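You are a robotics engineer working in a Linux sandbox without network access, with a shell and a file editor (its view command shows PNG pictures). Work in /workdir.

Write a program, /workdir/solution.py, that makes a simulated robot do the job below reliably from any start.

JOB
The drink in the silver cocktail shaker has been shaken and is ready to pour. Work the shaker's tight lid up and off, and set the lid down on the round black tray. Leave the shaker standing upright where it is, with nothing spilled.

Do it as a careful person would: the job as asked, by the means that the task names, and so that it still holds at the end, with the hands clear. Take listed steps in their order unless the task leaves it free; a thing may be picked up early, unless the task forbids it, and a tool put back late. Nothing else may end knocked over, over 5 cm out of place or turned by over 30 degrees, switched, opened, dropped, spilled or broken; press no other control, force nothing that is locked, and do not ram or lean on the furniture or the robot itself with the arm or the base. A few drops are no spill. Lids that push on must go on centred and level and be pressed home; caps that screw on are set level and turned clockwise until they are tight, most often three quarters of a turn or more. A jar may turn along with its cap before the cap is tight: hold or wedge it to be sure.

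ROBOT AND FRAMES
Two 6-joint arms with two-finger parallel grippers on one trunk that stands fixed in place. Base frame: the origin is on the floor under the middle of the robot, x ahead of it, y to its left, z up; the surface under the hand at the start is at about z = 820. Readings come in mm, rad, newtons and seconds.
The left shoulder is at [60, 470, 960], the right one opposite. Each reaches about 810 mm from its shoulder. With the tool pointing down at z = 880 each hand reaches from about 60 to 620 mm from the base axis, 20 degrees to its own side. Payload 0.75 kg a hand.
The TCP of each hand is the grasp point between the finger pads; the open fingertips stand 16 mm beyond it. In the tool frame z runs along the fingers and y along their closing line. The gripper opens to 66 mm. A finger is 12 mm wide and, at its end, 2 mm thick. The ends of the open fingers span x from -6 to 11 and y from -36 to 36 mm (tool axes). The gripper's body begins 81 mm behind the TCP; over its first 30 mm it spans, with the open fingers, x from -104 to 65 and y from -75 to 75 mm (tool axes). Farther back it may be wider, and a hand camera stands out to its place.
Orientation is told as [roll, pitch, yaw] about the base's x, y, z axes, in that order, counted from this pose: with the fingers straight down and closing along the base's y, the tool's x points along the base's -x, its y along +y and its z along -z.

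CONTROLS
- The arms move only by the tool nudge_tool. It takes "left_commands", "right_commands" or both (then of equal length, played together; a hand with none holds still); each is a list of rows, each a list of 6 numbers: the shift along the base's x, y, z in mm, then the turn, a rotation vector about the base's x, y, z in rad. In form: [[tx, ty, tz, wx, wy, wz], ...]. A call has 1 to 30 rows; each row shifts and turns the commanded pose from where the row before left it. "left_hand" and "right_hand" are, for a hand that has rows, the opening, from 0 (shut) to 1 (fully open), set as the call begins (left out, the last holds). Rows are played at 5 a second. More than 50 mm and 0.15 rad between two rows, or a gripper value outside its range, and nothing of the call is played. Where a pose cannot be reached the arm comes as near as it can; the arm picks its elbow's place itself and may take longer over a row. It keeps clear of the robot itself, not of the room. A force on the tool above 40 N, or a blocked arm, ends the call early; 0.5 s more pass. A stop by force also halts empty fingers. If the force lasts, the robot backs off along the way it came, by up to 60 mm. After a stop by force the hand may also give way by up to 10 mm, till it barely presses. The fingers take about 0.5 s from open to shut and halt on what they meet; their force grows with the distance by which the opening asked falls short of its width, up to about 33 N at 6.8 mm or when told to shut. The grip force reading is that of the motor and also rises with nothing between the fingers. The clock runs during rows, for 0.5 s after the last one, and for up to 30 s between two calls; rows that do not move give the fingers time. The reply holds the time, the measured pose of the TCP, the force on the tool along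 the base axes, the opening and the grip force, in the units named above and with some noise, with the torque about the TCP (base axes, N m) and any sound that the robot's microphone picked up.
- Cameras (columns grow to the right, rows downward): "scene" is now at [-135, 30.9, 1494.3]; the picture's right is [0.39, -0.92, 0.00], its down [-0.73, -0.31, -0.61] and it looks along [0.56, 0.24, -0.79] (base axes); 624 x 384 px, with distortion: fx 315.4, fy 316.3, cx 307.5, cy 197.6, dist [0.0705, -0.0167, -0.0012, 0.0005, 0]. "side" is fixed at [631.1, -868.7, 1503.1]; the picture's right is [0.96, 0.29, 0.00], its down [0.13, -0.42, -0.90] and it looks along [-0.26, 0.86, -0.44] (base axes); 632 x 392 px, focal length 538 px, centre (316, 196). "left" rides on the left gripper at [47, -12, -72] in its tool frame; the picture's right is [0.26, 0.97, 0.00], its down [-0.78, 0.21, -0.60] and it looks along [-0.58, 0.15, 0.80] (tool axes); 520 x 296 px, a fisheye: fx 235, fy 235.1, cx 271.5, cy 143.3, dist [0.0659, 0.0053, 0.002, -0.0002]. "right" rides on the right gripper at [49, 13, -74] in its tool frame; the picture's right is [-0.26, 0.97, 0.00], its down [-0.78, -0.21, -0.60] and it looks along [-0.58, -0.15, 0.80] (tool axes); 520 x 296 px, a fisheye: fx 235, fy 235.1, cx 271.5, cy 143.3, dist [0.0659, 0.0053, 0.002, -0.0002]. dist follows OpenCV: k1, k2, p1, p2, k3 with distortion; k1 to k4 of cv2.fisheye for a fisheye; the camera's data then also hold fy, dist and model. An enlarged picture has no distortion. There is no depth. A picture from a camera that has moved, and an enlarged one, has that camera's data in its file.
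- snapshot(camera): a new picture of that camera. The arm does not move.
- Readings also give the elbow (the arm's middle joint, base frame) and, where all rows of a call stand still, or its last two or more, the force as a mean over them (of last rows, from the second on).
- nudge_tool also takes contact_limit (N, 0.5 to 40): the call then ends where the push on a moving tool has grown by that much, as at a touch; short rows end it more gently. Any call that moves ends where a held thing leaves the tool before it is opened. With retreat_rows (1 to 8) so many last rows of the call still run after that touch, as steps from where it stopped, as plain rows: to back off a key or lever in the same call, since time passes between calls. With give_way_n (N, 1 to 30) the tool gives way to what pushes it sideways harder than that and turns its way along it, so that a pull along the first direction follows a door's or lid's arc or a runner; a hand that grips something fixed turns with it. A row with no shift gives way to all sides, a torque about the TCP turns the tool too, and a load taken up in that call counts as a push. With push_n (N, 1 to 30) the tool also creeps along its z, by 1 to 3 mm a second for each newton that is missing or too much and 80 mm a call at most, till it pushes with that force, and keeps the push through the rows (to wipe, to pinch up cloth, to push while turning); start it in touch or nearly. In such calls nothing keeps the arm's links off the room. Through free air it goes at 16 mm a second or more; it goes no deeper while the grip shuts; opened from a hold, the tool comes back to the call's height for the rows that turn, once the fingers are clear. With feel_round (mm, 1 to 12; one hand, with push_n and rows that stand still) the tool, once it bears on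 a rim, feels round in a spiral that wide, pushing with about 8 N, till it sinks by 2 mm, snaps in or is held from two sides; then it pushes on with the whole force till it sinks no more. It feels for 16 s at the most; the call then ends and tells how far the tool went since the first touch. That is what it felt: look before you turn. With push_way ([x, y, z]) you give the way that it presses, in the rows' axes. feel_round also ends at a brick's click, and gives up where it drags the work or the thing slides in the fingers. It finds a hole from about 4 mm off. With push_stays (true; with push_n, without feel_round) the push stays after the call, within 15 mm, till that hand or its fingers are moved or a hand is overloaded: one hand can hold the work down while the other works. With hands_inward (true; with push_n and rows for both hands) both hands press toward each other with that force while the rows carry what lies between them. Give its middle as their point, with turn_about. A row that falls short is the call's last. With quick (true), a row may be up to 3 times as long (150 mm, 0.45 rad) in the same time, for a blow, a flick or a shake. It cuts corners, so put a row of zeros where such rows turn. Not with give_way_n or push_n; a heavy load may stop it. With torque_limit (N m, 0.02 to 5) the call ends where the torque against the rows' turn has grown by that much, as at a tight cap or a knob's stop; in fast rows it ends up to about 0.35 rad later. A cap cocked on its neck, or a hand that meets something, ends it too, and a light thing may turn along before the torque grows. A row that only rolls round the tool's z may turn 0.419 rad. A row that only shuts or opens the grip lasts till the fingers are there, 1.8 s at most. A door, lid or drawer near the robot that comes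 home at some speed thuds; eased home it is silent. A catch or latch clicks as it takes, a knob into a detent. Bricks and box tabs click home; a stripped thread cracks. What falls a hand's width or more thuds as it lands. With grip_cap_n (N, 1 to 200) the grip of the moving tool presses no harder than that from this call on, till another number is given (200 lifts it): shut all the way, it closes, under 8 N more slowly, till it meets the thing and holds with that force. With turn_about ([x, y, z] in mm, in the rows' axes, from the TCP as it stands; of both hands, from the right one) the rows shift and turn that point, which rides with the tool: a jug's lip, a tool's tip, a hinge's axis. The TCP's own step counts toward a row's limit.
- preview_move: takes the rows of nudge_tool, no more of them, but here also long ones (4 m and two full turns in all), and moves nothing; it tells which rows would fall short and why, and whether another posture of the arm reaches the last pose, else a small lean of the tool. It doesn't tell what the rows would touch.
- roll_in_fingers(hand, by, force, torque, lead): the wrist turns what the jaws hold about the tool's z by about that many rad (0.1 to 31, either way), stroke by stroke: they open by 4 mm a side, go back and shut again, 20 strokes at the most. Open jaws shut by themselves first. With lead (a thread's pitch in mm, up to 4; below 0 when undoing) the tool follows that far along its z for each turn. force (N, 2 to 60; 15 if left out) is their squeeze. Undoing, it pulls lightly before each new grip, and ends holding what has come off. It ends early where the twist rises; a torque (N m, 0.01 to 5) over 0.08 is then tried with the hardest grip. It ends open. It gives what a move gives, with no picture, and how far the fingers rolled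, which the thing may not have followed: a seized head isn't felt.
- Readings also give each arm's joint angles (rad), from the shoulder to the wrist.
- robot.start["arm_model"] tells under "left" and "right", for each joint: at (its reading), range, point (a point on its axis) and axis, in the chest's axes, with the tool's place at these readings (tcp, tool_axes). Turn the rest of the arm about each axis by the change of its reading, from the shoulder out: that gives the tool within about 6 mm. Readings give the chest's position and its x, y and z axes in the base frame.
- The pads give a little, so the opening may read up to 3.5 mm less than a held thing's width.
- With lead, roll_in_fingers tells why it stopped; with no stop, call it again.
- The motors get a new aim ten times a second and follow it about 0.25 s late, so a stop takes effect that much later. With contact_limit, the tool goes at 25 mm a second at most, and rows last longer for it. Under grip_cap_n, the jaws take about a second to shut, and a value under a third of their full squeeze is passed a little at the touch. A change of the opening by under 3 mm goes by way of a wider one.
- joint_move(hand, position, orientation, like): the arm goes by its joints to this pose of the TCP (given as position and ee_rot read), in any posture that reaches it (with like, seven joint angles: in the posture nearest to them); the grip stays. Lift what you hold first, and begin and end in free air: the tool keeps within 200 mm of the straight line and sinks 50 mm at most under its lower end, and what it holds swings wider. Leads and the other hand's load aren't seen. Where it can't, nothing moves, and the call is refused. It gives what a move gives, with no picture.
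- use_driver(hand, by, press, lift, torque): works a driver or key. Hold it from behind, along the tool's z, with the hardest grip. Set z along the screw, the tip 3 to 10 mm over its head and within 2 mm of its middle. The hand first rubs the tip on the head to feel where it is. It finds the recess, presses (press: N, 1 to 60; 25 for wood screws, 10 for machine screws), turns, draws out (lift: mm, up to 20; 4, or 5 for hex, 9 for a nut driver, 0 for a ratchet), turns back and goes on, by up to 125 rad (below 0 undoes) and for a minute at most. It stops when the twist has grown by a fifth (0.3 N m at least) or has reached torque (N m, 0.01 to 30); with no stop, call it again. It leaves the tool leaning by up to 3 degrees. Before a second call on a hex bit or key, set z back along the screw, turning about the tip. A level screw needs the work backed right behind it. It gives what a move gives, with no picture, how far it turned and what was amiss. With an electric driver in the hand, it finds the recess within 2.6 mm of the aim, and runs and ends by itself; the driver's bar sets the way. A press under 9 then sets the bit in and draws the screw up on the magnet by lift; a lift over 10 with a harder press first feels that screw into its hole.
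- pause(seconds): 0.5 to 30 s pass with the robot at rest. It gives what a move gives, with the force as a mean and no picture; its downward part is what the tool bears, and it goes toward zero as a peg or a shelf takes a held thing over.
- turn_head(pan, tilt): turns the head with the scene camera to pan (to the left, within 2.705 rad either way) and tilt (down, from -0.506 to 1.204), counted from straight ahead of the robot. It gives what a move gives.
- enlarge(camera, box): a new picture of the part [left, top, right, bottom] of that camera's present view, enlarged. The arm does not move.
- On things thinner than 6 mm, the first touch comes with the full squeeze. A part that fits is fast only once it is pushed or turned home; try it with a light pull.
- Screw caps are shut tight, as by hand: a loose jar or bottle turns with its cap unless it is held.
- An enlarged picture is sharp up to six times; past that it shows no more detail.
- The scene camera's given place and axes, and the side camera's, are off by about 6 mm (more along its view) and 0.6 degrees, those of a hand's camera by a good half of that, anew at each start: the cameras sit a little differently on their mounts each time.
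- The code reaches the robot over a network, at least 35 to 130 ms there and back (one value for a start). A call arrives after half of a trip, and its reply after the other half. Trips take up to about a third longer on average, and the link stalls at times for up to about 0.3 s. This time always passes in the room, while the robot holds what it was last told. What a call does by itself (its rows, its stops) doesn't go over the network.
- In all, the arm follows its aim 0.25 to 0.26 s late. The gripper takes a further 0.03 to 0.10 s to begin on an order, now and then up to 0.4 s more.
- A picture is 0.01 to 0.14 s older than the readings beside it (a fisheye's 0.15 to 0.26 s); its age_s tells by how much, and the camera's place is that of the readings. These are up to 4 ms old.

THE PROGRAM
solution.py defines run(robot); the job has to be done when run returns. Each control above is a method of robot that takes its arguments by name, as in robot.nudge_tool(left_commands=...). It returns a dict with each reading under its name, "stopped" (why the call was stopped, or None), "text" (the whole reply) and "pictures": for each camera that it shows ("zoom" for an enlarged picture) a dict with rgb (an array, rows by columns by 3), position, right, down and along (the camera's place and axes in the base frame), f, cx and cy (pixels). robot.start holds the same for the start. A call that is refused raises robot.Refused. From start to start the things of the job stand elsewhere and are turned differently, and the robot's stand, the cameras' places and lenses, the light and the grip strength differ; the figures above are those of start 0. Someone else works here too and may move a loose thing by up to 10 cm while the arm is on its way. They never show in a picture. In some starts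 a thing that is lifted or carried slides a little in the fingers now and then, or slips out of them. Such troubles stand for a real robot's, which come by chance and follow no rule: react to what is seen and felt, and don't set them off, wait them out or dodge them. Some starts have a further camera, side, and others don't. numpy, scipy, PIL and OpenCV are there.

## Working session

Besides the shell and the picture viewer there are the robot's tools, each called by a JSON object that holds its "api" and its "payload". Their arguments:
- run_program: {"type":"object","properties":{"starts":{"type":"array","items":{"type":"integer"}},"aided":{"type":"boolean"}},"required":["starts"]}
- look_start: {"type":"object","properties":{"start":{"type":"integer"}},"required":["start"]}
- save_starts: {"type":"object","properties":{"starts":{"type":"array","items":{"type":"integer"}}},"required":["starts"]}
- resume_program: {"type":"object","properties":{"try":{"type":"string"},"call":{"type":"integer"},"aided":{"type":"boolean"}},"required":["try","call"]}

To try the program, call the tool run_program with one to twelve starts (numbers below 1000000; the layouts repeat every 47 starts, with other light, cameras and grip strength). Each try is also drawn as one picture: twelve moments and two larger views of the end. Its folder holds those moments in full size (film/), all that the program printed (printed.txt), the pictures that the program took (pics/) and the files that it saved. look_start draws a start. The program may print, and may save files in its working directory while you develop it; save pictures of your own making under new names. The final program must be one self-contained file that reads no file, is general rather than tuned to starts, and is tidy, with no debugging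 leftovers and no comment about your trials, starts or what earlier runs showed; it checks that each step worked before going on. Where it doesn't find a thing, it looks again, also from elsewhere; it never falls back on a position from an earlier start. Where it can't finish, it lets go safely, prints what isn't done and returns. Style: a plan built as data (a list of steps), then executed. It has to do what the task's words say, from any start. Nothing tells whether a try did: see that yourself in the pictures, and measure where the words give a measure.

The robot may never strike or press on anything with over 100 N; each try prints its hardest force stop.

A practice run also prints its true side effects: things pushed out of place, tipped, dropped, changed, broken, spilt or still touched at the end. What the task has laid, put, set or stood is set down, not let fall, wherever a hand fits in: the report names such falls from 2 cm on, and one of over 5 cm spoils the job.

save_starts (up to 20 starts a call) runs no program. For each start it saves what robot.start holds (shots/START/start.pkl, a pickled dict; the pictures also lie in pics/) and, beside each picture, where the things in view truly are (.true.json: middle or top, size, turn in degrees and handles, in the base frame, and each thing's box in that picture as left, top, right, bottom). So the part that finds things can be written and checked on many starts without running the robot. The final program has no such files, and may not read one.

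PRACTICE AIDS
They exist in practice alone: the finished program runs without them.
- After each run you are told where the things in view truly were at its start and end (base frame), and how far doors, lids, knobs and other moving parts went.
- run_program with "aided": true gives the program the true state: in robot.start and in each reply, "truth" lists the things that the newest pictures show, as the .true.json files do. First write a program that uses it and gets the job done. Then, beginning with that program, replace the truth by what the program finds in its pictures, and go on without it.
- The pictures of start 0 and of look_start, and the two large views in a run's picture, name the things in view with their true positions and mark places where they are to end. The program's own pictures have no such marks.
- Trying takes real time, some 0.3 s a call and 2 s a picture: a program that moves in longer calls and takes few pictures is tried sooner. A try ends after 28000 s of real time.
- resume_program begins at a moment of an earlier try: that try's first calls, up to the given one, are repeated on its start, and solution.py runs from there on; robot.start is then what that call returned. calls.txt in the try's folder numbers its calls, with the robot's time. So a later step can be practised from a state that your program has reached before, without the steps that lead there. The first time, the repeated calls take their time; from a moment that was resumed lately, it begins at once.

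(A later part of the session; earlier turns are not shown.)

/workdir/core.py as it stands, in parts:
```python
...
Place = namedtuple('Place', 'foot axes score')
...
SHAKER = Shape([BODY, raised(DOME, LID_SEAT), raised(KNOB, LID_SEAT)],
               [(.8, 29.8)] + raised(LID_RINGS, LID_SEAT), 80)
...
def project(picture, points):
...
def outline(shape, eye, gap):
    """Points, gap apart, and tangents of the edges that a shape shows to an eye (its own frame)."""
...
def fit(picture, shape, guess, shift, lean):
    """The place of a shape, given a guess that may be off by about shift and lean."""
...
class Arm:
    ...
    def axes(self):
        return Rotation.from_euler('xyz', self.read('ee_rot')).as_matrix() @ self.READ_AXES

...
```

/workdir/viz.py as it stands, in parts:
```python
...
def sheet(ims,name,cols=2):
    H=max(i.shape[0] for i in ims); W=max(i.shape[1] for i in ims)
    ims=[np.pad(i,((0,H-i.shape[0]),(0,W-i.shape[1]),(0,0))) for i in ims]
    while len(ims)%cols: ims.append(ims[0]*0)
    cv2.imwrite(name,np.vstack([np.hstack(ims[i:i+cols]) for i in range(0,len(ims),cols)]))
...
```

```bash
cd /workdir && cat dbg.py && cat mk.sh && cat summ.py && cat looks.py && cat viz.py && ls && ls runs
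```

```text
# ======== development wrapper (not part of the final program) ========
import pickle as _pk, traceback as _tb
np.set_printoptions(precision=1,suppress=True,linewidth=200)
_LOG=[]; _FITS=[]; _ST={'n':0,'truth':None,'r':None}
def lg(*a): open('log.txt','a').write(' '.join(map(str,a))+'\n')
class _Proxy:
    def __init__(s,r): s._r=r; s.start=r.start; s.Refused=r.Refused; _ST['r']=r.start
    def __getattr__(s,name):
        def f(**kw):
            _ST['n']+=1
            try: r=getattr(s._r,name)(**kw)
            except s._r.Refused as e: lg(f"[{_ST['n']}] {name} REFUSED {e}"); raise
            _LOG.append((name,kw,{k:v for k,v in r.items() if k!='pictures'}))
            o=f"[{_ST['n']}] {name} t={r.get('time_s')}"+(f" STOP={r['stopped']}" if r.get('stopped') else '')+(f" HEARD {r['heard']}" if r.get('heard') else '')
            if 'left_position' in r:
                _ST['r']=r
                for h in ('left','right'):
                    if h+'_commands' in kw or kw.get('hand')==h:
                        c=np.sum(kw[h+'_commands'],0)[:3] if h+'_commands' in kw else np.array(kw['position'])
                        o+=f"\n    {h[0]} c{c} p{np.array(r[h+'_position'])} F{np.array(r[h+'_force'])} w{r[h+'_width']} g{r[h+'_grasp_force']} q{np.degrees(r[h+'_joint angles'])[4:].round()}"
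            else: o+=' '+kw.get('camera','')
            t=' '.join(f"{t['name'][-6:]}{t['centre']} y{t['yaw']} t{t['tilt']}" for t in r.get('truth',[]) or [] if 'shaker' in t['name'])
            if t and t!=_ST['truth']: o+='\n    T '+t; _ST['truth']=t
            for l in r['text'].split('\n'):
                if not l.startswith(('left_','right_','time_s','chest','head','left joints','right joints','taken','heard')) and 'of its own' not in l: o+='\n    # '+l
            lg(o); return r
        return f
def show(c,shape,pl,txt=''):
    im=np.ascontiguousarray(c['rgb'][...,::-1]).copy()
    P,T=outline(shape,(c['position']-pl.foot)@pl.axes,4)
    for p in project(c,P@pl.axes.T+pl.foot):
        if abs(p).max()<5000: cv2.circle(im,tuple((p*16).astype(int)),14,(0,255,0),-1,cv2.LINE_AA,4)
    cv2.putText(im,txt,(5,18),0,.55,(0,255,255),2)
    return im
_fit=fit
def fit(picture,shape,guess,shift,lean):
    pl=_fit(picture,shape,guess,shift,lean); g=lambda p:p.foot+p.axes[:,2]*shape.pivot
    lg('>> fit',round(pl.score,3),g(pl),'d',g(pl)-g(guess),'tilt',np.degrees(pl.axes[:2,2]))
    _FITS.append(dict(n=_ST['n'],pic=picture,shape=tuple(shape),guess=tuple(guess),shift=shift,lean=lean,place=tuple(pl),r=_ST['r'] and {k:v for k,v in _ST['r'].items() if k!='pictures'}))
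    cv2.imwrite(f"fit{_ST['n']:03d}_{len(_FITS):02d}.jpg",show(picture,shape,pl,f"{_ST['n']} {pl.score:.2f}"))
    return pl
_search=search
def search(picture,shape,*a,**k):
    r=_search(picture,shape,*a,**k); lg('>> search',shape.pivot,[(p.foot[:2].astype(int).tolist(),round(float(p.score),2)) for p in r]); return r
_look=Arm.look
_LOOKS=[]
def _l(s):
    c=_look(s); _LOOKS.append(dict(n=_ST['n'],hand=s.name,pic=c,p=s.position,R=s.axes,w=s.width,mount=s.mount)); lg('>> look',s.name,s.mount,round(s.mount_score,2)); return c
Arm.look=_l
def _wrap(name):
    f=getattr(Job,name)
    def g(s,*a,**k):
        lg('=====',name)
        try: return f(s,*a,**k)
        except Setback as e: lg('===== SETBACK in',name,e); raise
    g.__name__=name; setattr(Job,name,g)
for _n in 'survey come_near hold_shaker grip_lid work_lid_off carry_lid set_lid_down release_shaker check stand_back pick_lid_up regrip'.split():
    if hasattr(Job,_n): _wrap(_n)
_run=run
def run(robot):
    try: _run(_Proxy(robot))
    except Exception: lg(_tb.format_exc()); raise
    finally: _pk.dump(dict(log=_LOG,fits=_FITS,looks=_LOOKS),open('log.pkl','wb'))
cat core.py dbg.py > solution.py
import sys,pickle,glob,re,numpy as np
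np.set_printoptions(precision=1,suppress=True,linewidth=200)
for d in sorted(sum([glob.glob(a) for a in sys.argv[1:]],[]),key=lambda d:(d.split('_')[0],int(d.split('start')[-1]))):
    L=pickle.load(open(d+'/log.pkl','rb')); txt=open(d+'/log.txt').read()
    sec={}; cur=None; n=0
    for l in txt.split('\n'):
        if l.startswith('===== ') and 'SETBACK' not in l: cur=l[6:]; sec.setdefault(cur,n)
        m=re.match(r'\[(\d+)\]',l)
        if m: n=int(m.group(1))
    def T(name,upto):
        o=None
        for _,_,r in L['log'][:upto]:
            for t in r.get('truth',[]) or []:
                if t['name']==name: o=t
        return o
    o=d.split('/')[-1]
    s0=T('cocktail shaker',sec.get('hold_shaker',3))
    if s0:
        S=np.array(s0['centre'][:2]); u=S-[60,-470]; u/=np.linalg.norm(u); F=np.c_[u,[-u[1],u[0]]]
        o+=f" S{S.astype(int)}"
        for k in ('grip_lid','work_lid_off',None):
            if k is None or k in sec:
                t=T('cocktail shaker',sec.get(k,9999)); o+=f" {(np.array(t['centre'][:2])-S)@F}t{t['tilt']}"
        o+=f" dyaw{(t['yaw']-s0['yaw']+180)%360-180:.0f}"
        t=T('shaker lid',9999); y=T('round tray',9999); o+=f" lid-tray{np.array(t['centre'])-y['centre']}t{t['tilt']}"
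    o+=f" pop{[i+1-sec.get('work_lid_off',0) for i,(_,_,r) in enumerate(L['log']) if 'pop' in r.get('heard','')]}"
    o+=f" heard{[(i+1,r['heard']) for i,(_,_,r) in enumerate(L['log']) if r.get('heard','pop')!='pop']}"
    o+='\n    fits '+' '.join(f"{f['place'][2]*100:.0f}" for f in L['fits'])
    for l in txt.split('\n'):
        if 'SETBACK' in l or 'Error' in l or l.startswith('    #'): o+='\n    '+l[:150]
    print(o)
import sys,pickle,cv2,glob,numpy as np
from viz import sheet
hand=sys.argv[1]; ims=[]
for d in sys.argv[2:]:
    L=pickle.load(open(d+'/log.pkl','rb'))
    for l in L['looks']:
        if l['hand']!=hand: continue
        f=glob.glob(f"{d}/fit{l['n']:03d}_*.jpg")
        if f: im=cv2.imread(sorted(f)[-1])
        else: im=np.ascontiguousarray(l['pic']['rgb'][...,::-1]); cv2.putText(im,f"{l['n']} w{l['w']}",(5,18),0,.55,(0,255,255),2)
        cv2.putText(im,d.split('_')[-1],(5,40),0,.55,(0,255,255),2); ims.append(cv2.resize(im,(400,400),interpolation=cv2.INTER_AREA))
sheet(ims,'pics/f.png',5)
import cv2,json,numpy as np,pickle,sys
PROF=[(0,29),(2,30.5),(40,33),(80,35.5),(120,38),(156,40.5),(157,43),(166,43),(178,40),(188,33),(194,24),(196,17),(213,17)]
def project(c,P):
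    d=np.asarray(P,float)-np.array(c['position']); x,y,z=d@np.array(c['right']),d@np.array(c['down']),d@np.array(c['along'])
    m=c.get('model')
    if m=='fisheye':
        r=np.hypot(x,y)+1e-9; t=np.arctan2(r,z); k=c['dist']; td=t*(1+k[0]*t**2+k[1]*t**4+k[2]*t**6+k[3]*t**8); a,b=x/r*td,y/r*td
    else:
        a,b=x/z,y/z
        if m=='radial':
            k1,k2,p1,p2,k3=c['dist']; r2=a*a+b*b; g=1+k1*r2+k2*r2**2+k3*r2**3
            a,b=a*g+2*p1*a*b+p2*(r2+2*a*a),b*g+p1*(r2+2*b*b)+2*p2*a*b
    return np.stack([c['cx']+c['f']*a,c['cy']+c.get('fy',c['f'])*b],-1)
def draw(c,S,k=2,extra=None,prof=PROF):
    im=cv2.resize(np.ascontiguousarray(c['rgb'][...,::-1]),None,fx=k,fy=k,interpolation=cv2.INTER_CUBIC)
    a=np.linspace(0,2*np.pi,50)
    if S is not None:
      for z,r in prof:
        for p in project(c,np.c_[S[0]+r*np.cos(a),S[1]+r*np.sin(a),(S[2] if len(S)>2 else 820)+z+0*a]):
            if abs(p).max()<1e4: cv2.circle(im,tuple(((p+.5)*k).astype(int)),1,(0,255,0),-1)
    for P in extra if extra is not None else []:
        p=project(c,P)
        if abs(p).max()<1e4: cv2.circle(im,tuple(((p+.5)*k).astype(int)),3,(0,0,255),-1)
    return im
def sheet(ims,name,cols=2):
    H=max(i.shape[0] for i in ims); W=max(i.shape[1] for i in ims)
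    ims=[np.pad(i,((0,H-i.shape[0]),(0,W-i.shape[1]),(0,0))) for i in ims]
    while len(ims)%cols: ims.append(ims[0]*0)
    cv2.imwrite(name,np.vstack([np.hstack(ims[i:i+cols]) for i in range(0,len(ims),cols)]))
if __name__=='__main__':
    from base import pose
    L=pickle.load(open(sys.argv[1]+'/log.pkl','rb')); ims=[]; last=None; S=None
    ov=len(sys.argv)>2
    for t,r in L:
        if 'left_position' in r: last=r
        for x in r.get('truth',[]):
            if x['name']=='cocktail shaker': S=x['centre'][:2]
        for n,c in r['pictures'].items():
            ex=[]
            if last and ov:
                for h in ('left','right'):
                    p,R=pose(last,h); w=last[h+'_width']/2
                    ex+=[p+R@[2.5,s*(w+1),16] for s in (-1,1)]
            im=draw(c,S if ov else None,1.5 if c['rgb'].shape[1]>600 else 1.8,ex); cv2.putText(im,t,(5,20),0,.7,(0,255,255),2); ims.append(im)
    sheet(ims,'pics/s.png')
base.py
core.py
ctl.py
data.py
dbg.py
e1.py
e2.py
fits.py
kin.py
looks.py
mk.sh
pics
prof.py
q.py
res.pkl
res2.pkl
runs
shots
solution.py
start0
summ.py
t1.py
t2.py
t3.py
t4.py
t5.py
tab.py
vis.py
viz.py
x1.py
003_start11
003_start9
004_start9
005_start4
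006_start4
007_start4
008_start0
008_start1
008_start12
008_start18
008_start3
008_start6
008_start8
008_start9
009_start4
010_start4
011_start0
011_start4
011_start9
012_start9
013_start9
014_start1
014_start2
014_start3
014_start5
014_start6
014_start9
```

```bash
cd /workdir && cat runs/014_start9/log.txt | sed -n '/grip_lid/,$p' | head -80; ls runs/014_start9 runs/014_start9/pics
```

```text
===== grip_lid
[25] joint_move t=42.4
    l c[ 432.3  -12.1 1044.2] p[ 431.3   -8.7 1034.8] F[-8.2 12.   0.2] w66.1 g0.1 q[-1. -6.  1.]
[26] enlarge t=None left
>> look left [ 5.4 -0.5 -5.1] 0.34
>> fit 0.278 [556.1 -87.2 963.6] d [ 38.3  35.8 -25.6] tilt [ 2.7 -2.3]
[27] nudge_tool t=46.7
    l c[ 73.8 -20.6 -22. ] p[ 503.3  -31.4 1011.2] F[-11.5  15.   -1.6] w66.1 g0.1 q[-4. -1.  4.]
    T shaker[513.0, -121.0, 903.0] y110.0 t0 er lid[513.0, -121.0, 1005.0] y110.0 t0
[28] nudge_tool t=47.6
    l c[2.  1.8 0. ] p[ 504.9  -30.5 1011.9] F[-10.3  13.1   0. ] w66.1 g0.0 q[-5. -1.  5.]
[29] enlarge t=None left
>> look left [ 5.4 -0.5 -5.1] 0.34
>> fit 0.064 [547.4 -92.8 971.7] d [-8.7 -5.6  8. ] tilt [ 4.5 -3. ]
>> fit 0.141 [585.9 -72.6 973.2] d [29.7 14.6  9.5] tilt [-7.5 -1.8]
[30] nudge_tool t=51.9
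    l c[ 47.1 -13.   -4.6] p[ 551.6  -43.4 1004.8] F[-14.   12.2   2.2] w66.1 g0.0 q[ 0. -5. -7.]
[31] enlarge t=None left
>> look left [ 5.4 -0.5 -5.1] 0.34
>> fit 0.061 [584.9 -68.1 978.3] d [-0.9  4.5  5.1] tilt [-7.4 -2. ]
>> fit 0.07 [593.9 -81.6 986.5] d [ 8.  -9.  13.4] tilt [-11.    0.1]
===== SETBACK in grip_lid the left hand does not see what it is to grip
[32] joint_move t=56.7
    l c[ 390.  470. 1160.] p[ 394.6  467.5 1154.1] F[10.2 -0.3  5.1] w66.1 g0.1 q[ 1. 56. -1.]
===== release_shaker
[33] nudge_tool t=57.7
    r c[0. 0. 5.] p[ 493.7 -111.2  858.1] F[-1.   0.  -2.4] w64.0 g32.9 q[  0. -31.  -7.]
[34] nudge_tool t=59.3
    r c[0. 0. 0.] p[ 493.7 -111.5  857.4] F[ 2.4 -0.2 -2. ] w65.8 g0.1 q[  1. -31.  -7.]
[35] nudge_tool t=60.3
    r c[0. 0. 4.] p[ 493.2 -111.6  856.6] F[ 4.6  3.1 -4.6] w65.8 g0.0 q[  1. -31.  -7.]
[36] nudge_tool t=61.2
    r c[0. 0. 4.] p[ 492.4 -112.3  854.5] F[ 6.4  4.  -8.5] w65.8 g0.1 q[  1. -30.  -7.]
[37] nudge_tool t=62.2
    r c[0. 0. 4.] p[ 492.4 -112.7  856.7] F[  5.2   5.5 -10.8] w65.8 g0.1 q[  1. -30.  -7.]
[38] nudge_tool t=63.2
    r c[0. 0. 4.] p[ 492.3 -112.2  861.6] F[ 6.9  4.8 -9.9] w65.8 g0.1 q[  1. -29.  -7.]
[39] nudge_tool t=65.0
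    r c[-19.3 -15.8   3. ] p[ 473.  -127.1  866.3] F[11.   6.8 -8.6] w65.8 g0.1 q[  1. -31.  -7.]
[40] nudge_tool t=66.7
    r c[-61.9 -50.7  40. ] p[ 411.6 -173.8  913.9] F[ 7.1  8.  -9.7] w65.8 g0.1 q[  0. -32.  -7.]
===== check
[41] joint_move t=67.4
    l c[ 390.  470. 1160.] p[ 392.9  469.7 1152.4] F[5.8 1.2 1.5] w66.1 g0.0 q[ 0. 56. -0.]
[42] joint_move t=70.0
    r c[ 390. -470. 1160.] p[ 393.1 -469.3 1147.7] F[ 2.4 -0.4 -7.4] w65.8 g0.0 q[-0. 57.  0.]
[43] snapshot t=None scene
[44] enlarge t=None scene
>> fit 0.165 [ 519.6 -118.2  894.8] d [1.7 4.7 0.5] tilt [ 0.5 -0.9]
>> search 25 [([500, 390], 0.12), ([600, 190], 0.1), ([545, 415], 0.1)]
[45] enlarge t=None scene
>> fit 0.062 [494.6 390.6 847.2] d [-5.4  0.6 -1.8] tilt [ 0.  -0.5]
[46] enlarge t=None scene
>> fit 0.052 [606.5 164.7 850.5] d [  6.5 -25.3   1.5] tilt [-0.  -0.1]
[47] enlarge t=None scene
>> fit 0.039 [528.6 418.2 848.6] d [-16.4   3.2  -0.4] tilt [ 0.1 -0.3]
runs/014_start9:
calls.txt
film
film.png
fit005_01.jpg
fit008_02.jpg
fit010_03.jpg
fit012_04.jpg
fit014_05.jpg
fit015_06.jpg
fit020_07.jpg
fit023_08.jpg
fit026_09.jpg
fit029_10.jpg
fit029_11.jpg
fit031_12.jpg
fit031_13.jpg
fit044_14.jpg
fit045_15.jpg
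fit046_16.jpg
fit047_17.jpg
log.pkl
log.txt
pics
printed.txt
solution.py

runs/014_start9/pics:
000_left.json
000_left.png
000_right.json
000_right.png
000_scene.json
000_scene.png
000_side.json
000_side.png
005_scene.json
005_scene.png
006_zoom.json
006_zoom.png
010_zoom.json
010_zoom.png
012_zoom.json
012_zoom.png
015_zoom.json
015_zoom.png
018_zoom.json
018_zoom.png
019_zoom.json
019_zoom.png
025_zoom.json
025_zoom.png
029_zoom.json
029_zoom.png
033_zoom.json
033_zoom.png
037_zoom.json
037_zoom.png
039_zoom.json
039_zoom.png
054_scene.json
054_scene.png
055_zoom.json
055_zoom.png
056_zoom.json
056_zoom.png
057_zoom.json
057_zoom.png
058_zoom.json
058_zoom.png
```

```bash
cd /workdir && cat runs/014_start3/log.txt | sed -n '/grip_lid/,$p' | head -120; cat runs/014_start3/printed.txt
```

```text
===== grip_lid
[26] joint_move t=41.3
    l c[ 400.1   31.9 1050.2] p[ 400.    33.2 1048.7] F[ 0.8 -1.5  7.1] w66.1 g0.0 q[ 0. 15. -1.]
    T shaker[496.0, -74.0, 903.0] y152.0 t0 er lid[496.0, -74.0, 1005.0] y152.0 t0
[27] enlarge t=None left
>> look left [ 1.8 -4.2 -6.6] 0.32
>> fit 0.267 [503.4 -71.5 981.4] d [ 17.5   7.2 -13.9] tilt [ 1.  -0.6]
[28] nudge_tool t=45.2
    l c[ 53.5 -43.3 -18.4] p[ 451.2  -10.3 1022.1] F[-12.2  14.1  -3.4] w66.1 g0.1 q[ 1. 19. -0.]
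[29] nudge_tool t=46.2
    l c[0.  0.  8.2] p[ 451.5  -10.5 1025.5] F[-10.5  12.5  -4.7] w66.1 g0.2 q[ 1. 20. -0.]
[30] enlarge t=None left
>> look left [ 1.8 -4.2 -6.6] 0.32
>> fit 0.238 [501.7 -69.6 989.1] d [-1.7  1.8  7.7] tilt [ 1.  -0.5]
[31] nudge_tool t=49.1
    l c[ 24.3 -27.    4.6] p[ 473.6  -36.9 1034. ] F[-14.1  15.9  -3.8] w66.1 g0.0 q[-0. 23.  1.]
[32] enlarge t=None left
>> look left [ 1.8 -4.2 -6.6] 0.32
>> fit 0.246 [501.6 -69.9 989.4] d [-0.1 -0.3  0.3] tilt [ 1.9 -1. ]
[33] nudge_tool t=52.0
    l c[ 15.2 -16.7  -7.5] p[ 489.   -54.2 1025.7] F[-15.6  19.1  -4.8] w66.1 g0.1 q[-1. 27.  1.]
    T shaker[497.0, -74.0, 903.0] y152.0 t0 er lid[497.0, -74.0, 1005.0] y152.0 t0
[34] nudge_tool t=53.6
    l c[ 11.4 -13.6  -2.8] p[ 501.7  -68.6 1023.2] F[-18.   20.5  -5.1] w66.1 g0.0 q[ 0. 30.  1.]
[35] enlarge t=None left
>> look left [ 1.8 -4.2 -6.6] 0.32
>> fit 0.198 [503.2 -71.2 996. ] d [ 1.5 -1.2  0.5] tilt [ 1.2 -1.7]
[36] nudge_tool t=56.6
    l c[0. 0. 0.] p[ 502.   -69.6 1023.7] F[-17.4  21.    0. ] w32.0 g33.1 q[ 0. 31.  1.]
    T shaker[497.0, -73.0, 903.0] y152.0 t0 er lid[498.0, -73.0, 1005.0] y152.0 t0
[37] enlarge t=None left
>> look left [ 1.8 -4.2 -6.6] 0.32
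>> fit 0.165 [502.7 -70.3 996.9] d [ 0.9 -0.3  1.4] tilt [ 1.4 -2.4]
===== work_lid_off
[38] nudge_tool t=58.9
    r c[ 0.  0. -8.] p[499.7 -93.8 855.3] F[-11.1  -7.9  10.5] w64.2 g32.5 q[  0. -32.   2.]
    T shaker[498.0, -73.0, 903.0] y152.0 t0 er lid[498.0, -73.0, 1005.0] y152.0 t0
[39] nudge_tool t=60.1
    l c[0. 0. 6.] p[ 502.4  -69.5 1023.6] F[-18.8  22.6  -5.6] w32.0 g32.9 q[-0. 32.  1.]
    r c[ 0.   0.  -1.5] p[500.  -93.6 855.3] F[-9.3 -6.7 12.4] w64.2 g32.0 q[  0. -32.   2.]
    T shaker[498.0, -73.0, 903.0] y152.0 t0 er lid[499.0, -73.0, 1005.0] y152.0 t0
[40] nudge_tool t=61.3
    l c[0. 0. 6.] p[ 502.4  -68.7 1023.3] F[-10.2  11.4  -0.6] w32.0 g32.6 q[-0. 34.  1.]
    r c[ 0.   0.  -1.5] p[500.5 -93.  855.1] F[-7.  -5.8 13.2] w64.2 g32.6 q[  0. -33.   2.]
    T shaker[499.0, -72.0, 903.0] y152.0 t0 er lid[499.0, -72.0, 1005.0] y152.0 t0
[41] nudge_tool t=62.5
    l c[0. 0. 6.] p[ 502.8  -68.3 1023.3] F[-22.3  25.3  -9.6] w32.0 g32.1 q[ 0. 34.  1.]
    r c[ 0.   0.  -1.5] p[501.2 -92.4 854.9] F[-7.7 -7.1 13.1] w64.2 g32.2 q[  0. -33.   2.]
    T shaker[499.0, -72.0, 903.0] y152.0 t0 er lid[499.0, -71.0, 1005.0] y152.0 t0
[42] nudge_tool t=63.6 HEARD pop
    l c[0. 0. 6.] p[ 503.9  -69.4 1032.3] F[-15.4  17.8  -8.9] w32.0 g32.5 q[ 0. 35.  1.]
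    r c[ 0.   0.  -1.5] p[501.6 -92.3 854.7] F[-7.2 -5.8 13.7] w64.1 g31.8 q[  0. -33.   2.]
    T shaker[499.0, -72.0, 903.0] y151.0 t0 er lid[500.0, -72.0, 1014.0] y152.0 t1
[43] nudge_tool t=64.8
    l c[0. 0. 6.] p[ 504.4  -70.  1042.1] F[-14.2  16.5  -8.6] w32.0 g32.6 q[ 0. 36.  1.]
    r c[ 0.   0.  -1.5] p[501.9 -92.2 854.5] F[-6.1 -5.2 13.8] w64.1 g31.4 q[  0. -34.   2.]
    T shaker[499.0, -71.0, 903.0] y151.0 t0 er lid[501.0, -73.0, 1023.0] y152.0 t1
[44] nudge_tool t=66.9 STOP=stopped in row 4 (left hand): the held thing left the tool; the commanded pose is now the measured one
    l c[ 0.   0.  25.7] p[ 502.9  -68.9 1074.6] F[-8.6 10.6 -6. ] w0.0 g25.3 q[ 0. 43.  1.]
    T shaker[500.0, -71.0, 903.0] y151.0 t0 er lid[505.0, -78.0, 1009.0] y144.0 t8
    # stopped in row 4 (left hand): the held thing left the tool; the commanded pose is now the measured one
===== SETBACK in work_lid_off a move was stopped: stopped in row 4 (left hand): the held thing left the tool; the commanded pose is now the measured one
[45] joint_move t=69.0
    l c[ 390.  470. 1160.] p[ 395.3  469.  1153.9] F[10.7 -0.2  6.7] w0.0 g25.7 q[ 0. 56. -0.]
    T shaker[500.0, -71.0, 903.0] y151.0 t0 er lid[505.0, -78.0, 1009.0] y143.0 t8
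===== release_shaker
[46] nudge_tool t=70.6
    r c[ 0.   0.  20.5] p[500.4 -93.1 854.8] F[ 10.    8.1 -15.7] w63.8 g30.8 q[  1. -31.   2.]
    T shaker[498.0, -73.0, 903.0] y150.0 t0 er lid[503.0, -79.0, 1009.0] y143.0 t8
[47] nudge_tool t=72.2
    r c[0. 0. 0.] p[501.  -92.8 859.4] F[  7.8   6.7 -10. ] w66.2 g0.0 q[  1. -31.   2.]
    T shaker[498.0, -73.0, 903.0] y150.0 t0 er lid[503.0, -80.0, 1009.0] y143.0 t8
[48] nudge_tool t=73.2
    r c[0. 0. 4.] p[501.5 -92.2 865. ] F[  7.8   5.7 -11.5] w66.2 g0.1 q[  1. -31.   2.]
[49] nudge_tool t=75.0
    r c[-19.  -16.2   3. ] p[ 483.  -108.4  869. ] F[10.9  8.9 -9.6] w66.2 g0.0 q[  1. -33.   2.]
    T shaker[497.0, -73.0, 903.0] y149.0 t0 er lid[502.0, -80.0, 1009.0] y141.0 t8
[50] nudge_tool t=76.5
    r c[-60.9 -51.9  40. ] p[ 423.9 -159.2  916.2] F[12.   7.2 -9.3] w66.2 g0.0 q[  1. -35.   2.]
===== check
[51] joint_move t=77.3
    l c[ 390.  470. 1160.] p[ 393.2  470.  1152.3] F[ 7.9 -0.1  2.4] w0.0 g25.8 q[ 0. 57. -0.]
[52] joint_move t=79.9
    r c[ 390. -470. 1160.] p[ 394.  -469.3 1146.2] F[ 4.   1.6 -7.7] w66.2 g0.0 q[ 0. 56. -0.]
[53] snapshot t=None scene
[54] enlarge t=None scene
>> fit 0.178 [492.3 -78.  902.2] d [6.4 0.7 2. ] tilt [0.3 0. ]
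>> search 25 [([560, 295], 0.13), ([570, 390], 0.11), ([615, 430], 0.11)]
[55] enlarge t=None scene
>> fit 0.048 [565.7 299.  849.3] d [5.7 4.  0.3] tilt [0.  0.1]
[56] enlarge t=None scene
>> fit 0.043 [562.7 375.3 843.9] d [ -7.3 -14.7  -5.1] tilt [0.1 0.1]
[57] enlarge t=None scene
>> fit 0.063 [620.  434.  849.7] d [5.  4.  0.7] tilt [ 0.1 -0. ]
work_lid_off: a move was stopped: stopped in row 4 (left hand): the held thing left the tool; the co
```

```bash
cd /workdir && python summ.py 'runs/011_*' 'runs/014_*'; cat shots/3/pics/000_scene.true.json 2>/dev/null | head -60; ls shots/3 shots/3/pics
```

```text
011_start0 S[358  -3] [ 1.6 -2.5]t0 [ 2.2 -3.4]t0 [ 3.8 -2.3]t0 dyaw-2 lid-tray[-10. -19.  20.]t0 pop[4] heard[]
    fits 26 25 23 19 15 23 19 18 15 34 26
011_start4 S[383  34] [ 6.5 -6.5]t0 [ 7.9 -6.8]t0 [ 9.8 -7.9]t0 dyaw-9 lid-tray[-30.  -5.  20.]t0 pop[3] heard[]
    fits 23 22 24 21 15 21 22 15 14
    ===== SETBACK in release_shaker the right hand did not get to its place
011_start9 S[ 512 -126] [2.4 3.2]t0 [6.2 1.6]t3 [6.8 2.4]t0 dyaw5 lid-tray[   9. -252.   19.]t167 pop[5] heard[]
    fits 25 25 16 18 16 19 19 13 3
        # stopped in row 6 (left hand): the held thing left the tool; the commanded pose is now the measured one
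    ===== SETBACK in work_lid_off a move was stopped: stopped in row 6 (left hand): the held thing left the tool; the commanded pose is now the measured o
014_start1 S[440  78] [0. 0.]t0 [ 1.4 -0.3]t0 [ 2.8 -0.5]t0 dyaw-1 lid-tray[-3.  8. 20.]t0 pop[4] heard[]
    fits 26 27 21 19 19 25 18 15 23 25 24 20 22 27 27 33 27
014_start2 S[356  82] [ 5.1 -5.2]t0 [ 6.  -4.8]t0 [ 8.2 -4.7]t0 dyaw-6 lid-tray[-2.  2. 20.]t0 pop[3] heard[]
    fits 25 26 24 19 20 21 17 17 26 25 22 24 27 30 25 33 28
014_start3 S[490 -73] [ 3.7 -4.8]t0 [ 5.1 -4.7]t0 [ 5.1 -4.7]t0 dyaw-10 lid-tray[-175. -415.  177.]t8 pop[5] heard[]
    fits 24 23 25 22 23 24 24 19 27 24 25 20 16 18 5 4 6
        # stopped in row 4 (left hand): the held thing left the tool; the commanded pose is now the measured one
    ===== SETBACK in work_lid_off a move was stopped: stopped in row 4 (left hand): the held thing left the tool; the commanded pose is now the measured o
014_start5 S[402 -36] [ 4.5 -4.1]t0 [ 5.1 -4.9]t0 [ 6.5 -5. ]t0 dyaw-5 lid-tray[-6. 14. 20.]t0 pop[4] heard[]
    fits 23 23 22 21 19 23 20 18 22 23 23 22 23 26 23 31 30
014_start6 S[422 107] [1.7 1.1]t0 [3.1 0.7]t0 [4.2 2.7]t0 dyaw1 lid-tray[-8. 16. 20.]t0 pop[4] heard[]
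    fits 27 25 24 17 18 24 17 16 26 23 23 20 18 23 22 33 26
014_start9 S[ 512 -126] [3.2 2.6]t0 [3.8 3.4]t0 dyaw4 lid-tray[ -19. -399.  173.]t0 pop[] heard[]
    fits 25 25 22 19 23 21 19 17 28 6 14 6 7 16 6 5 4
    ===== SETBACK in grip_lid the left hand does not see what it is to grip
{"time_s": 0.0, "things": [{"name": "cocktail shaker", "centre": [490.0, -73.0, 903.0], "size": [83.0, 81.0, 165.0], "yaw": 159.0, "tilt": 0, "foot_top_z": [820.0, 985.0], "box": [339, 230, 365, 267]}, {"name": "round tray", "centre": [677.0, 335.0, 832.0], "size": [350.0, 350.0, 24.0], "yaw": -93.0, "tilt": 0, "foot_top_z": [820.0, 844.0], "box": [206, 197, 287, 247]}, {"name": "shaker lid", "centre": [490.0, -73.0, 1005.0], "size": [90.0, 90.0, 57.0], "yaw": 159.0, "tilt": 0, "foot_top_z": [976.0, 1033.0], "box": [338, 210, 367, 237]}, {"name": "cocktail cherry", "centre": [629.0, -202.0, 833.0], "size": [21.0, 20.0, 19.0], "yaw": 60.0, "tilt": 0, "foot_top_z": [824.0, 843.0], "box": [377, 229, 384, 234]}, {"name": "cocktail cherry", "centre": [629.0, -134.0, 833.0], "size": [21.0, 20.0, 19.0], "yaw": -40.0, "tilt": 0, "foot_top_z": [824.0, 843.0]}, {"name": "garnish dish", "centre": [645.0, -170.0, 835.0], "size": [200.0, 90.0, 30.0], "yaw": -88.0, "tilt": 0, "foot_top_z": [820.0, 850.0], "box": [363, 218, 401, 240]}, {"name": "cocktail cherry", "centre": [661.0, -236.0, 833.0], "size": [21.0, 20.0, 19.0], "yaw": 110.0, "tilt": 0, "foot_top_z": [824.0, 843.0], "box": [385, 225, 391, 230]}, {"name": "cocktail cherry", "centre": [661.0, -168.0, 833.0], "size": [21.0, 20.0, 19.0], "yaw": 10.0, "tilt": 0, "foot_top_z": [824.0, 843.0], "box": [368, 224, 373, 229]}, {"name": "cocktail cherry", "centre": [661.0, -100.0, 833.0], "size": [21.0, 20.0, 19.0], "yaw": -90.0, "tilt": 0, "foot_top_z":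 [824.0, 843.0]}]}shots/3:
pics
start.pkl

shots/3/pics:
000_left.json
000_left.png
000_left.true.json
000_right.json
000_right.png
000_right.true.json
000_scene.json
000_scene.png
000_scene.true.json
000_side.json
000_side.png
000_side.true.json
```

```bash
cd /workdir && cat > t6.py <<'EOF'
import pickle,numpy as np,cv2
from core import *
from viz import sheet
np.set_printoptions(precision=1,suppress=True,linewidth=200)
def show(c,shape,pl,txt=''):
    im=np.ascontiguousarray(c['rgb'][...,::-1]).copy()
    P,T=outline(shape,(c['position']-pl.foot)@pl.axes,4)
    for p in project(c,P@pl.axes.T+pl.foot):
        if abs(p).max()<5000: cv2.circle(im,tuple((p*16).astype(int)),14,(0,255,0),-1,cv2.LINE_AA,4)
    cv2.putText(im,txt,(5,18),0,.55,(0,255,255),2)
    return im
if __name__=='__main__':
  ims=[]
  for d in ('014_start9','011_start9'):
    L=pickle.load(open(f'runs/{d}/log.pkl','rb'))
    first=None
    for l in L['looks']:
        if l['hand']!='left': continue
        f=[f for f in L['fits'] if f['n']==l['n']]
        if first is None: first=Place(*f[0]['place'])
        sh=SHAKER._replace(pivot=175)
        pl=fit(l['pic'],sh,first,20,.03)
        print(d,l['n'],l['p'],round(pl.score,3),pl.foot+pl.axes[:,2]*175,np.degrees(pl.axes[:2,2]),l['pic']['rgb'].shape)
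        ims.append(show(l['pic'],sh,pl,f"{d} {l['n']} {pl.score:.2f}"))
  sheet(ims[:6],'pics/f.png',3)
EOF
python t6.py; sed -n '/grip_lid/,/work_lid/p' runs/011_start9/log.txt
```

```text
014_start9 26 [ 431.3   -8.7 1034.8] 0.278 [556.1 -87.2 963.6] [ 2.7 -2.3] (520, 520, 3)
014_start9 29 [ 504.9  -30.5 1011.9] 0.181 [ 518.7 -117.9  973.1] [ 5.8 -1.9] (520, 520, 3)
014_start9 31 [ 551.6  -43.4 1004.8] 0.107 [564.7 -80.6 989.5] [ 3.4 -2. ] (520, 520, 3)
011_start9 34 [ 446.8  -10.5 1035.6] 0.283 [560.5 -95.9 994.8] [-0.   1.3] (520, 520, 3)
011_start9 37 [ 518.8  -38.7 1032.1] 0.228 [ 557.6 -105.9 1000.6] [-0.1  1.6] (520, 520, 3)
011_start9 42 [ 535.4  -75.2 1030. ] 0.211 [ 549.8 -116.6 1013.3] [-1.3  4.5] (520, 520, 3)
011_start9 49 [ 550.1  -99.5 1040.8] 0.121 [ 545.5 -122.6 1014.2] [1.6 3.3] (520, 520, 3)
011_start9 51 [ 545.2 -104.1 1042.4] 0.115 [ 552.4 -123.4 1015.7] [-0.8 -2. ] (520, 520, 3)
===== grip_lid
[33] joint_move t=50.2
    l c[ 447.2  -13.2 1044.7] p[ 446.8  -10.5 1035.6] F[-7.6 11.   2.8] w66.1 g0.2 q[-79.  -8.  76.]
[34] enlarge t=None left
>> look left [ 4.8 -0.8 -5.5] 0.34
>> fit 0.188 [559.9 -95.5 994.9] d [42.6 27.1  5.2] tilt [-0.2  1.4]
[35] nudge_tool t=54.0
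    l c[ 71.5 -27.7  -3.7] p[ 516.   -38.9 1030.5] F[-11.4   9.6   5.1] w66.1 g0.1 q[-103.   -9.  102.]
[36] nudge_tool t=55.0
    l c[2.3 0.7 1.4] p[ 518.8  -38.7 1032.1] F[-11.4   9.7   5.4] w66.1 g0.0 q[-106.   -9.  104.]
[37] enlarge t=None left
>> look left [ 4.3 -0.5 -4.9] 0.34
>> fit 0.129 [ 557.6 -105.9 1000.7] d [ -2.3 -10.3   5.8] tilt [-0.1  1.7]
[38] nudge_tool t=58.4
    l c[ 16.6 -35.3   2.1] p[ 539.2  -73.  1032.6] F[-15.7  12.8   1.3] w66.1 g0.1 q[-141.  -12.  140.]
[39] nudge_tool t=59.4
    l c[-3.8 -1.   1.6] p[ 536.   -75.4 1031.7] F[-6.4  6.7  0.9] w66.1 g0.1 q[-143.  -12.  142.]
[40] nudge_tool t=60.4
    l c[-0.6  1.4  2.5] p[ 535.8  -75.4 1031.4] F[ 6.9 -4.8  0.6] w66.1 g0.0 q[-143.  -12.  142.]
[41] nudge_tool t=61.4
    l c[-0.4  1.4  2.8] p[ 535.4  -75.2 1030. ] F[ 8.9 -6.1 -1.3] w66.1 g0.1 q[-143.  -12.  142.]
[42] enlarge t=None left
>> look left [ 4.3 -0.5 -4.9] 0.34
>> fit 0.029 [ 554.6 -105.6 1009.9] d [-2.9  0.3  9.2] tilt [-0.1  1.4]
[43] nudge_tool t=65.0
    l c[  8.7 -14.9  11.9] p[ 542.8  -87.2 1050.8] F[-19.7  15.8  -1.4] w66.1 g0.0 q[-151.  -15.  150.]
[44] nudge_tool t=66.3
    l c[ 1.3 -2.9 -8.9] p[ 543.1  -89.3 1043.3] F[-10.4   9.    1.8] w66.1 g0.0 q[-150.  -15.  149.]
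[45] nudge_tool t=67.6
    l c[ 7.1 -9.4 -3.2] p[ 549.7 -100.2 1041.9] F[-21.3  18.1  -1.3] w66.1 g0.1 q[-157.  -18.  157.]
[46] nudge_tool t=68.6
    l c[ 0.5  1.5 -1.8] p[ 548.9 -100.6 1041.7] F[-1.5  0.2  4.7] w66.1 g0.0 q[-157.  -18.  156.]
[47] nudge_tool t=69.8
    l c[ 1.3  1.9 -1.6] p[ 549.9  -99.6 1041.2] F[ 2.6 -2.3  4.8] w66.1 g0.0 q[-156.  -18.  155.]
[48] nudge_tool t=70.8
    l c[ 0.3  0.9 -1.1] p[ 550.1  -99.5 1040.8] F[ 6.8 -6.1  6.8] w66.1 g0.1 q[-155.  -18.  155.]
[49] enlarge t=None left
>> look left [ 4.3 -0.5 -4.9] 0.34
[50] nudge_tool t=73.3
    l c[0. 0. 0.] p[ 545.2 -104.1 1042.4] F[ 8.6 -8.8  6.7] w32.4 g32.6 q[-154.  -17.  155.]
    T shaker[516.0, -121.0, 904.0] y110.0 t3 er lid[521.0, -118.0, 1006.0] y110.0 t3
[51] enlarge t=None left
>> look left [ 4.3 -0.5 -4.9] 0.34
===== work_lid_off
```

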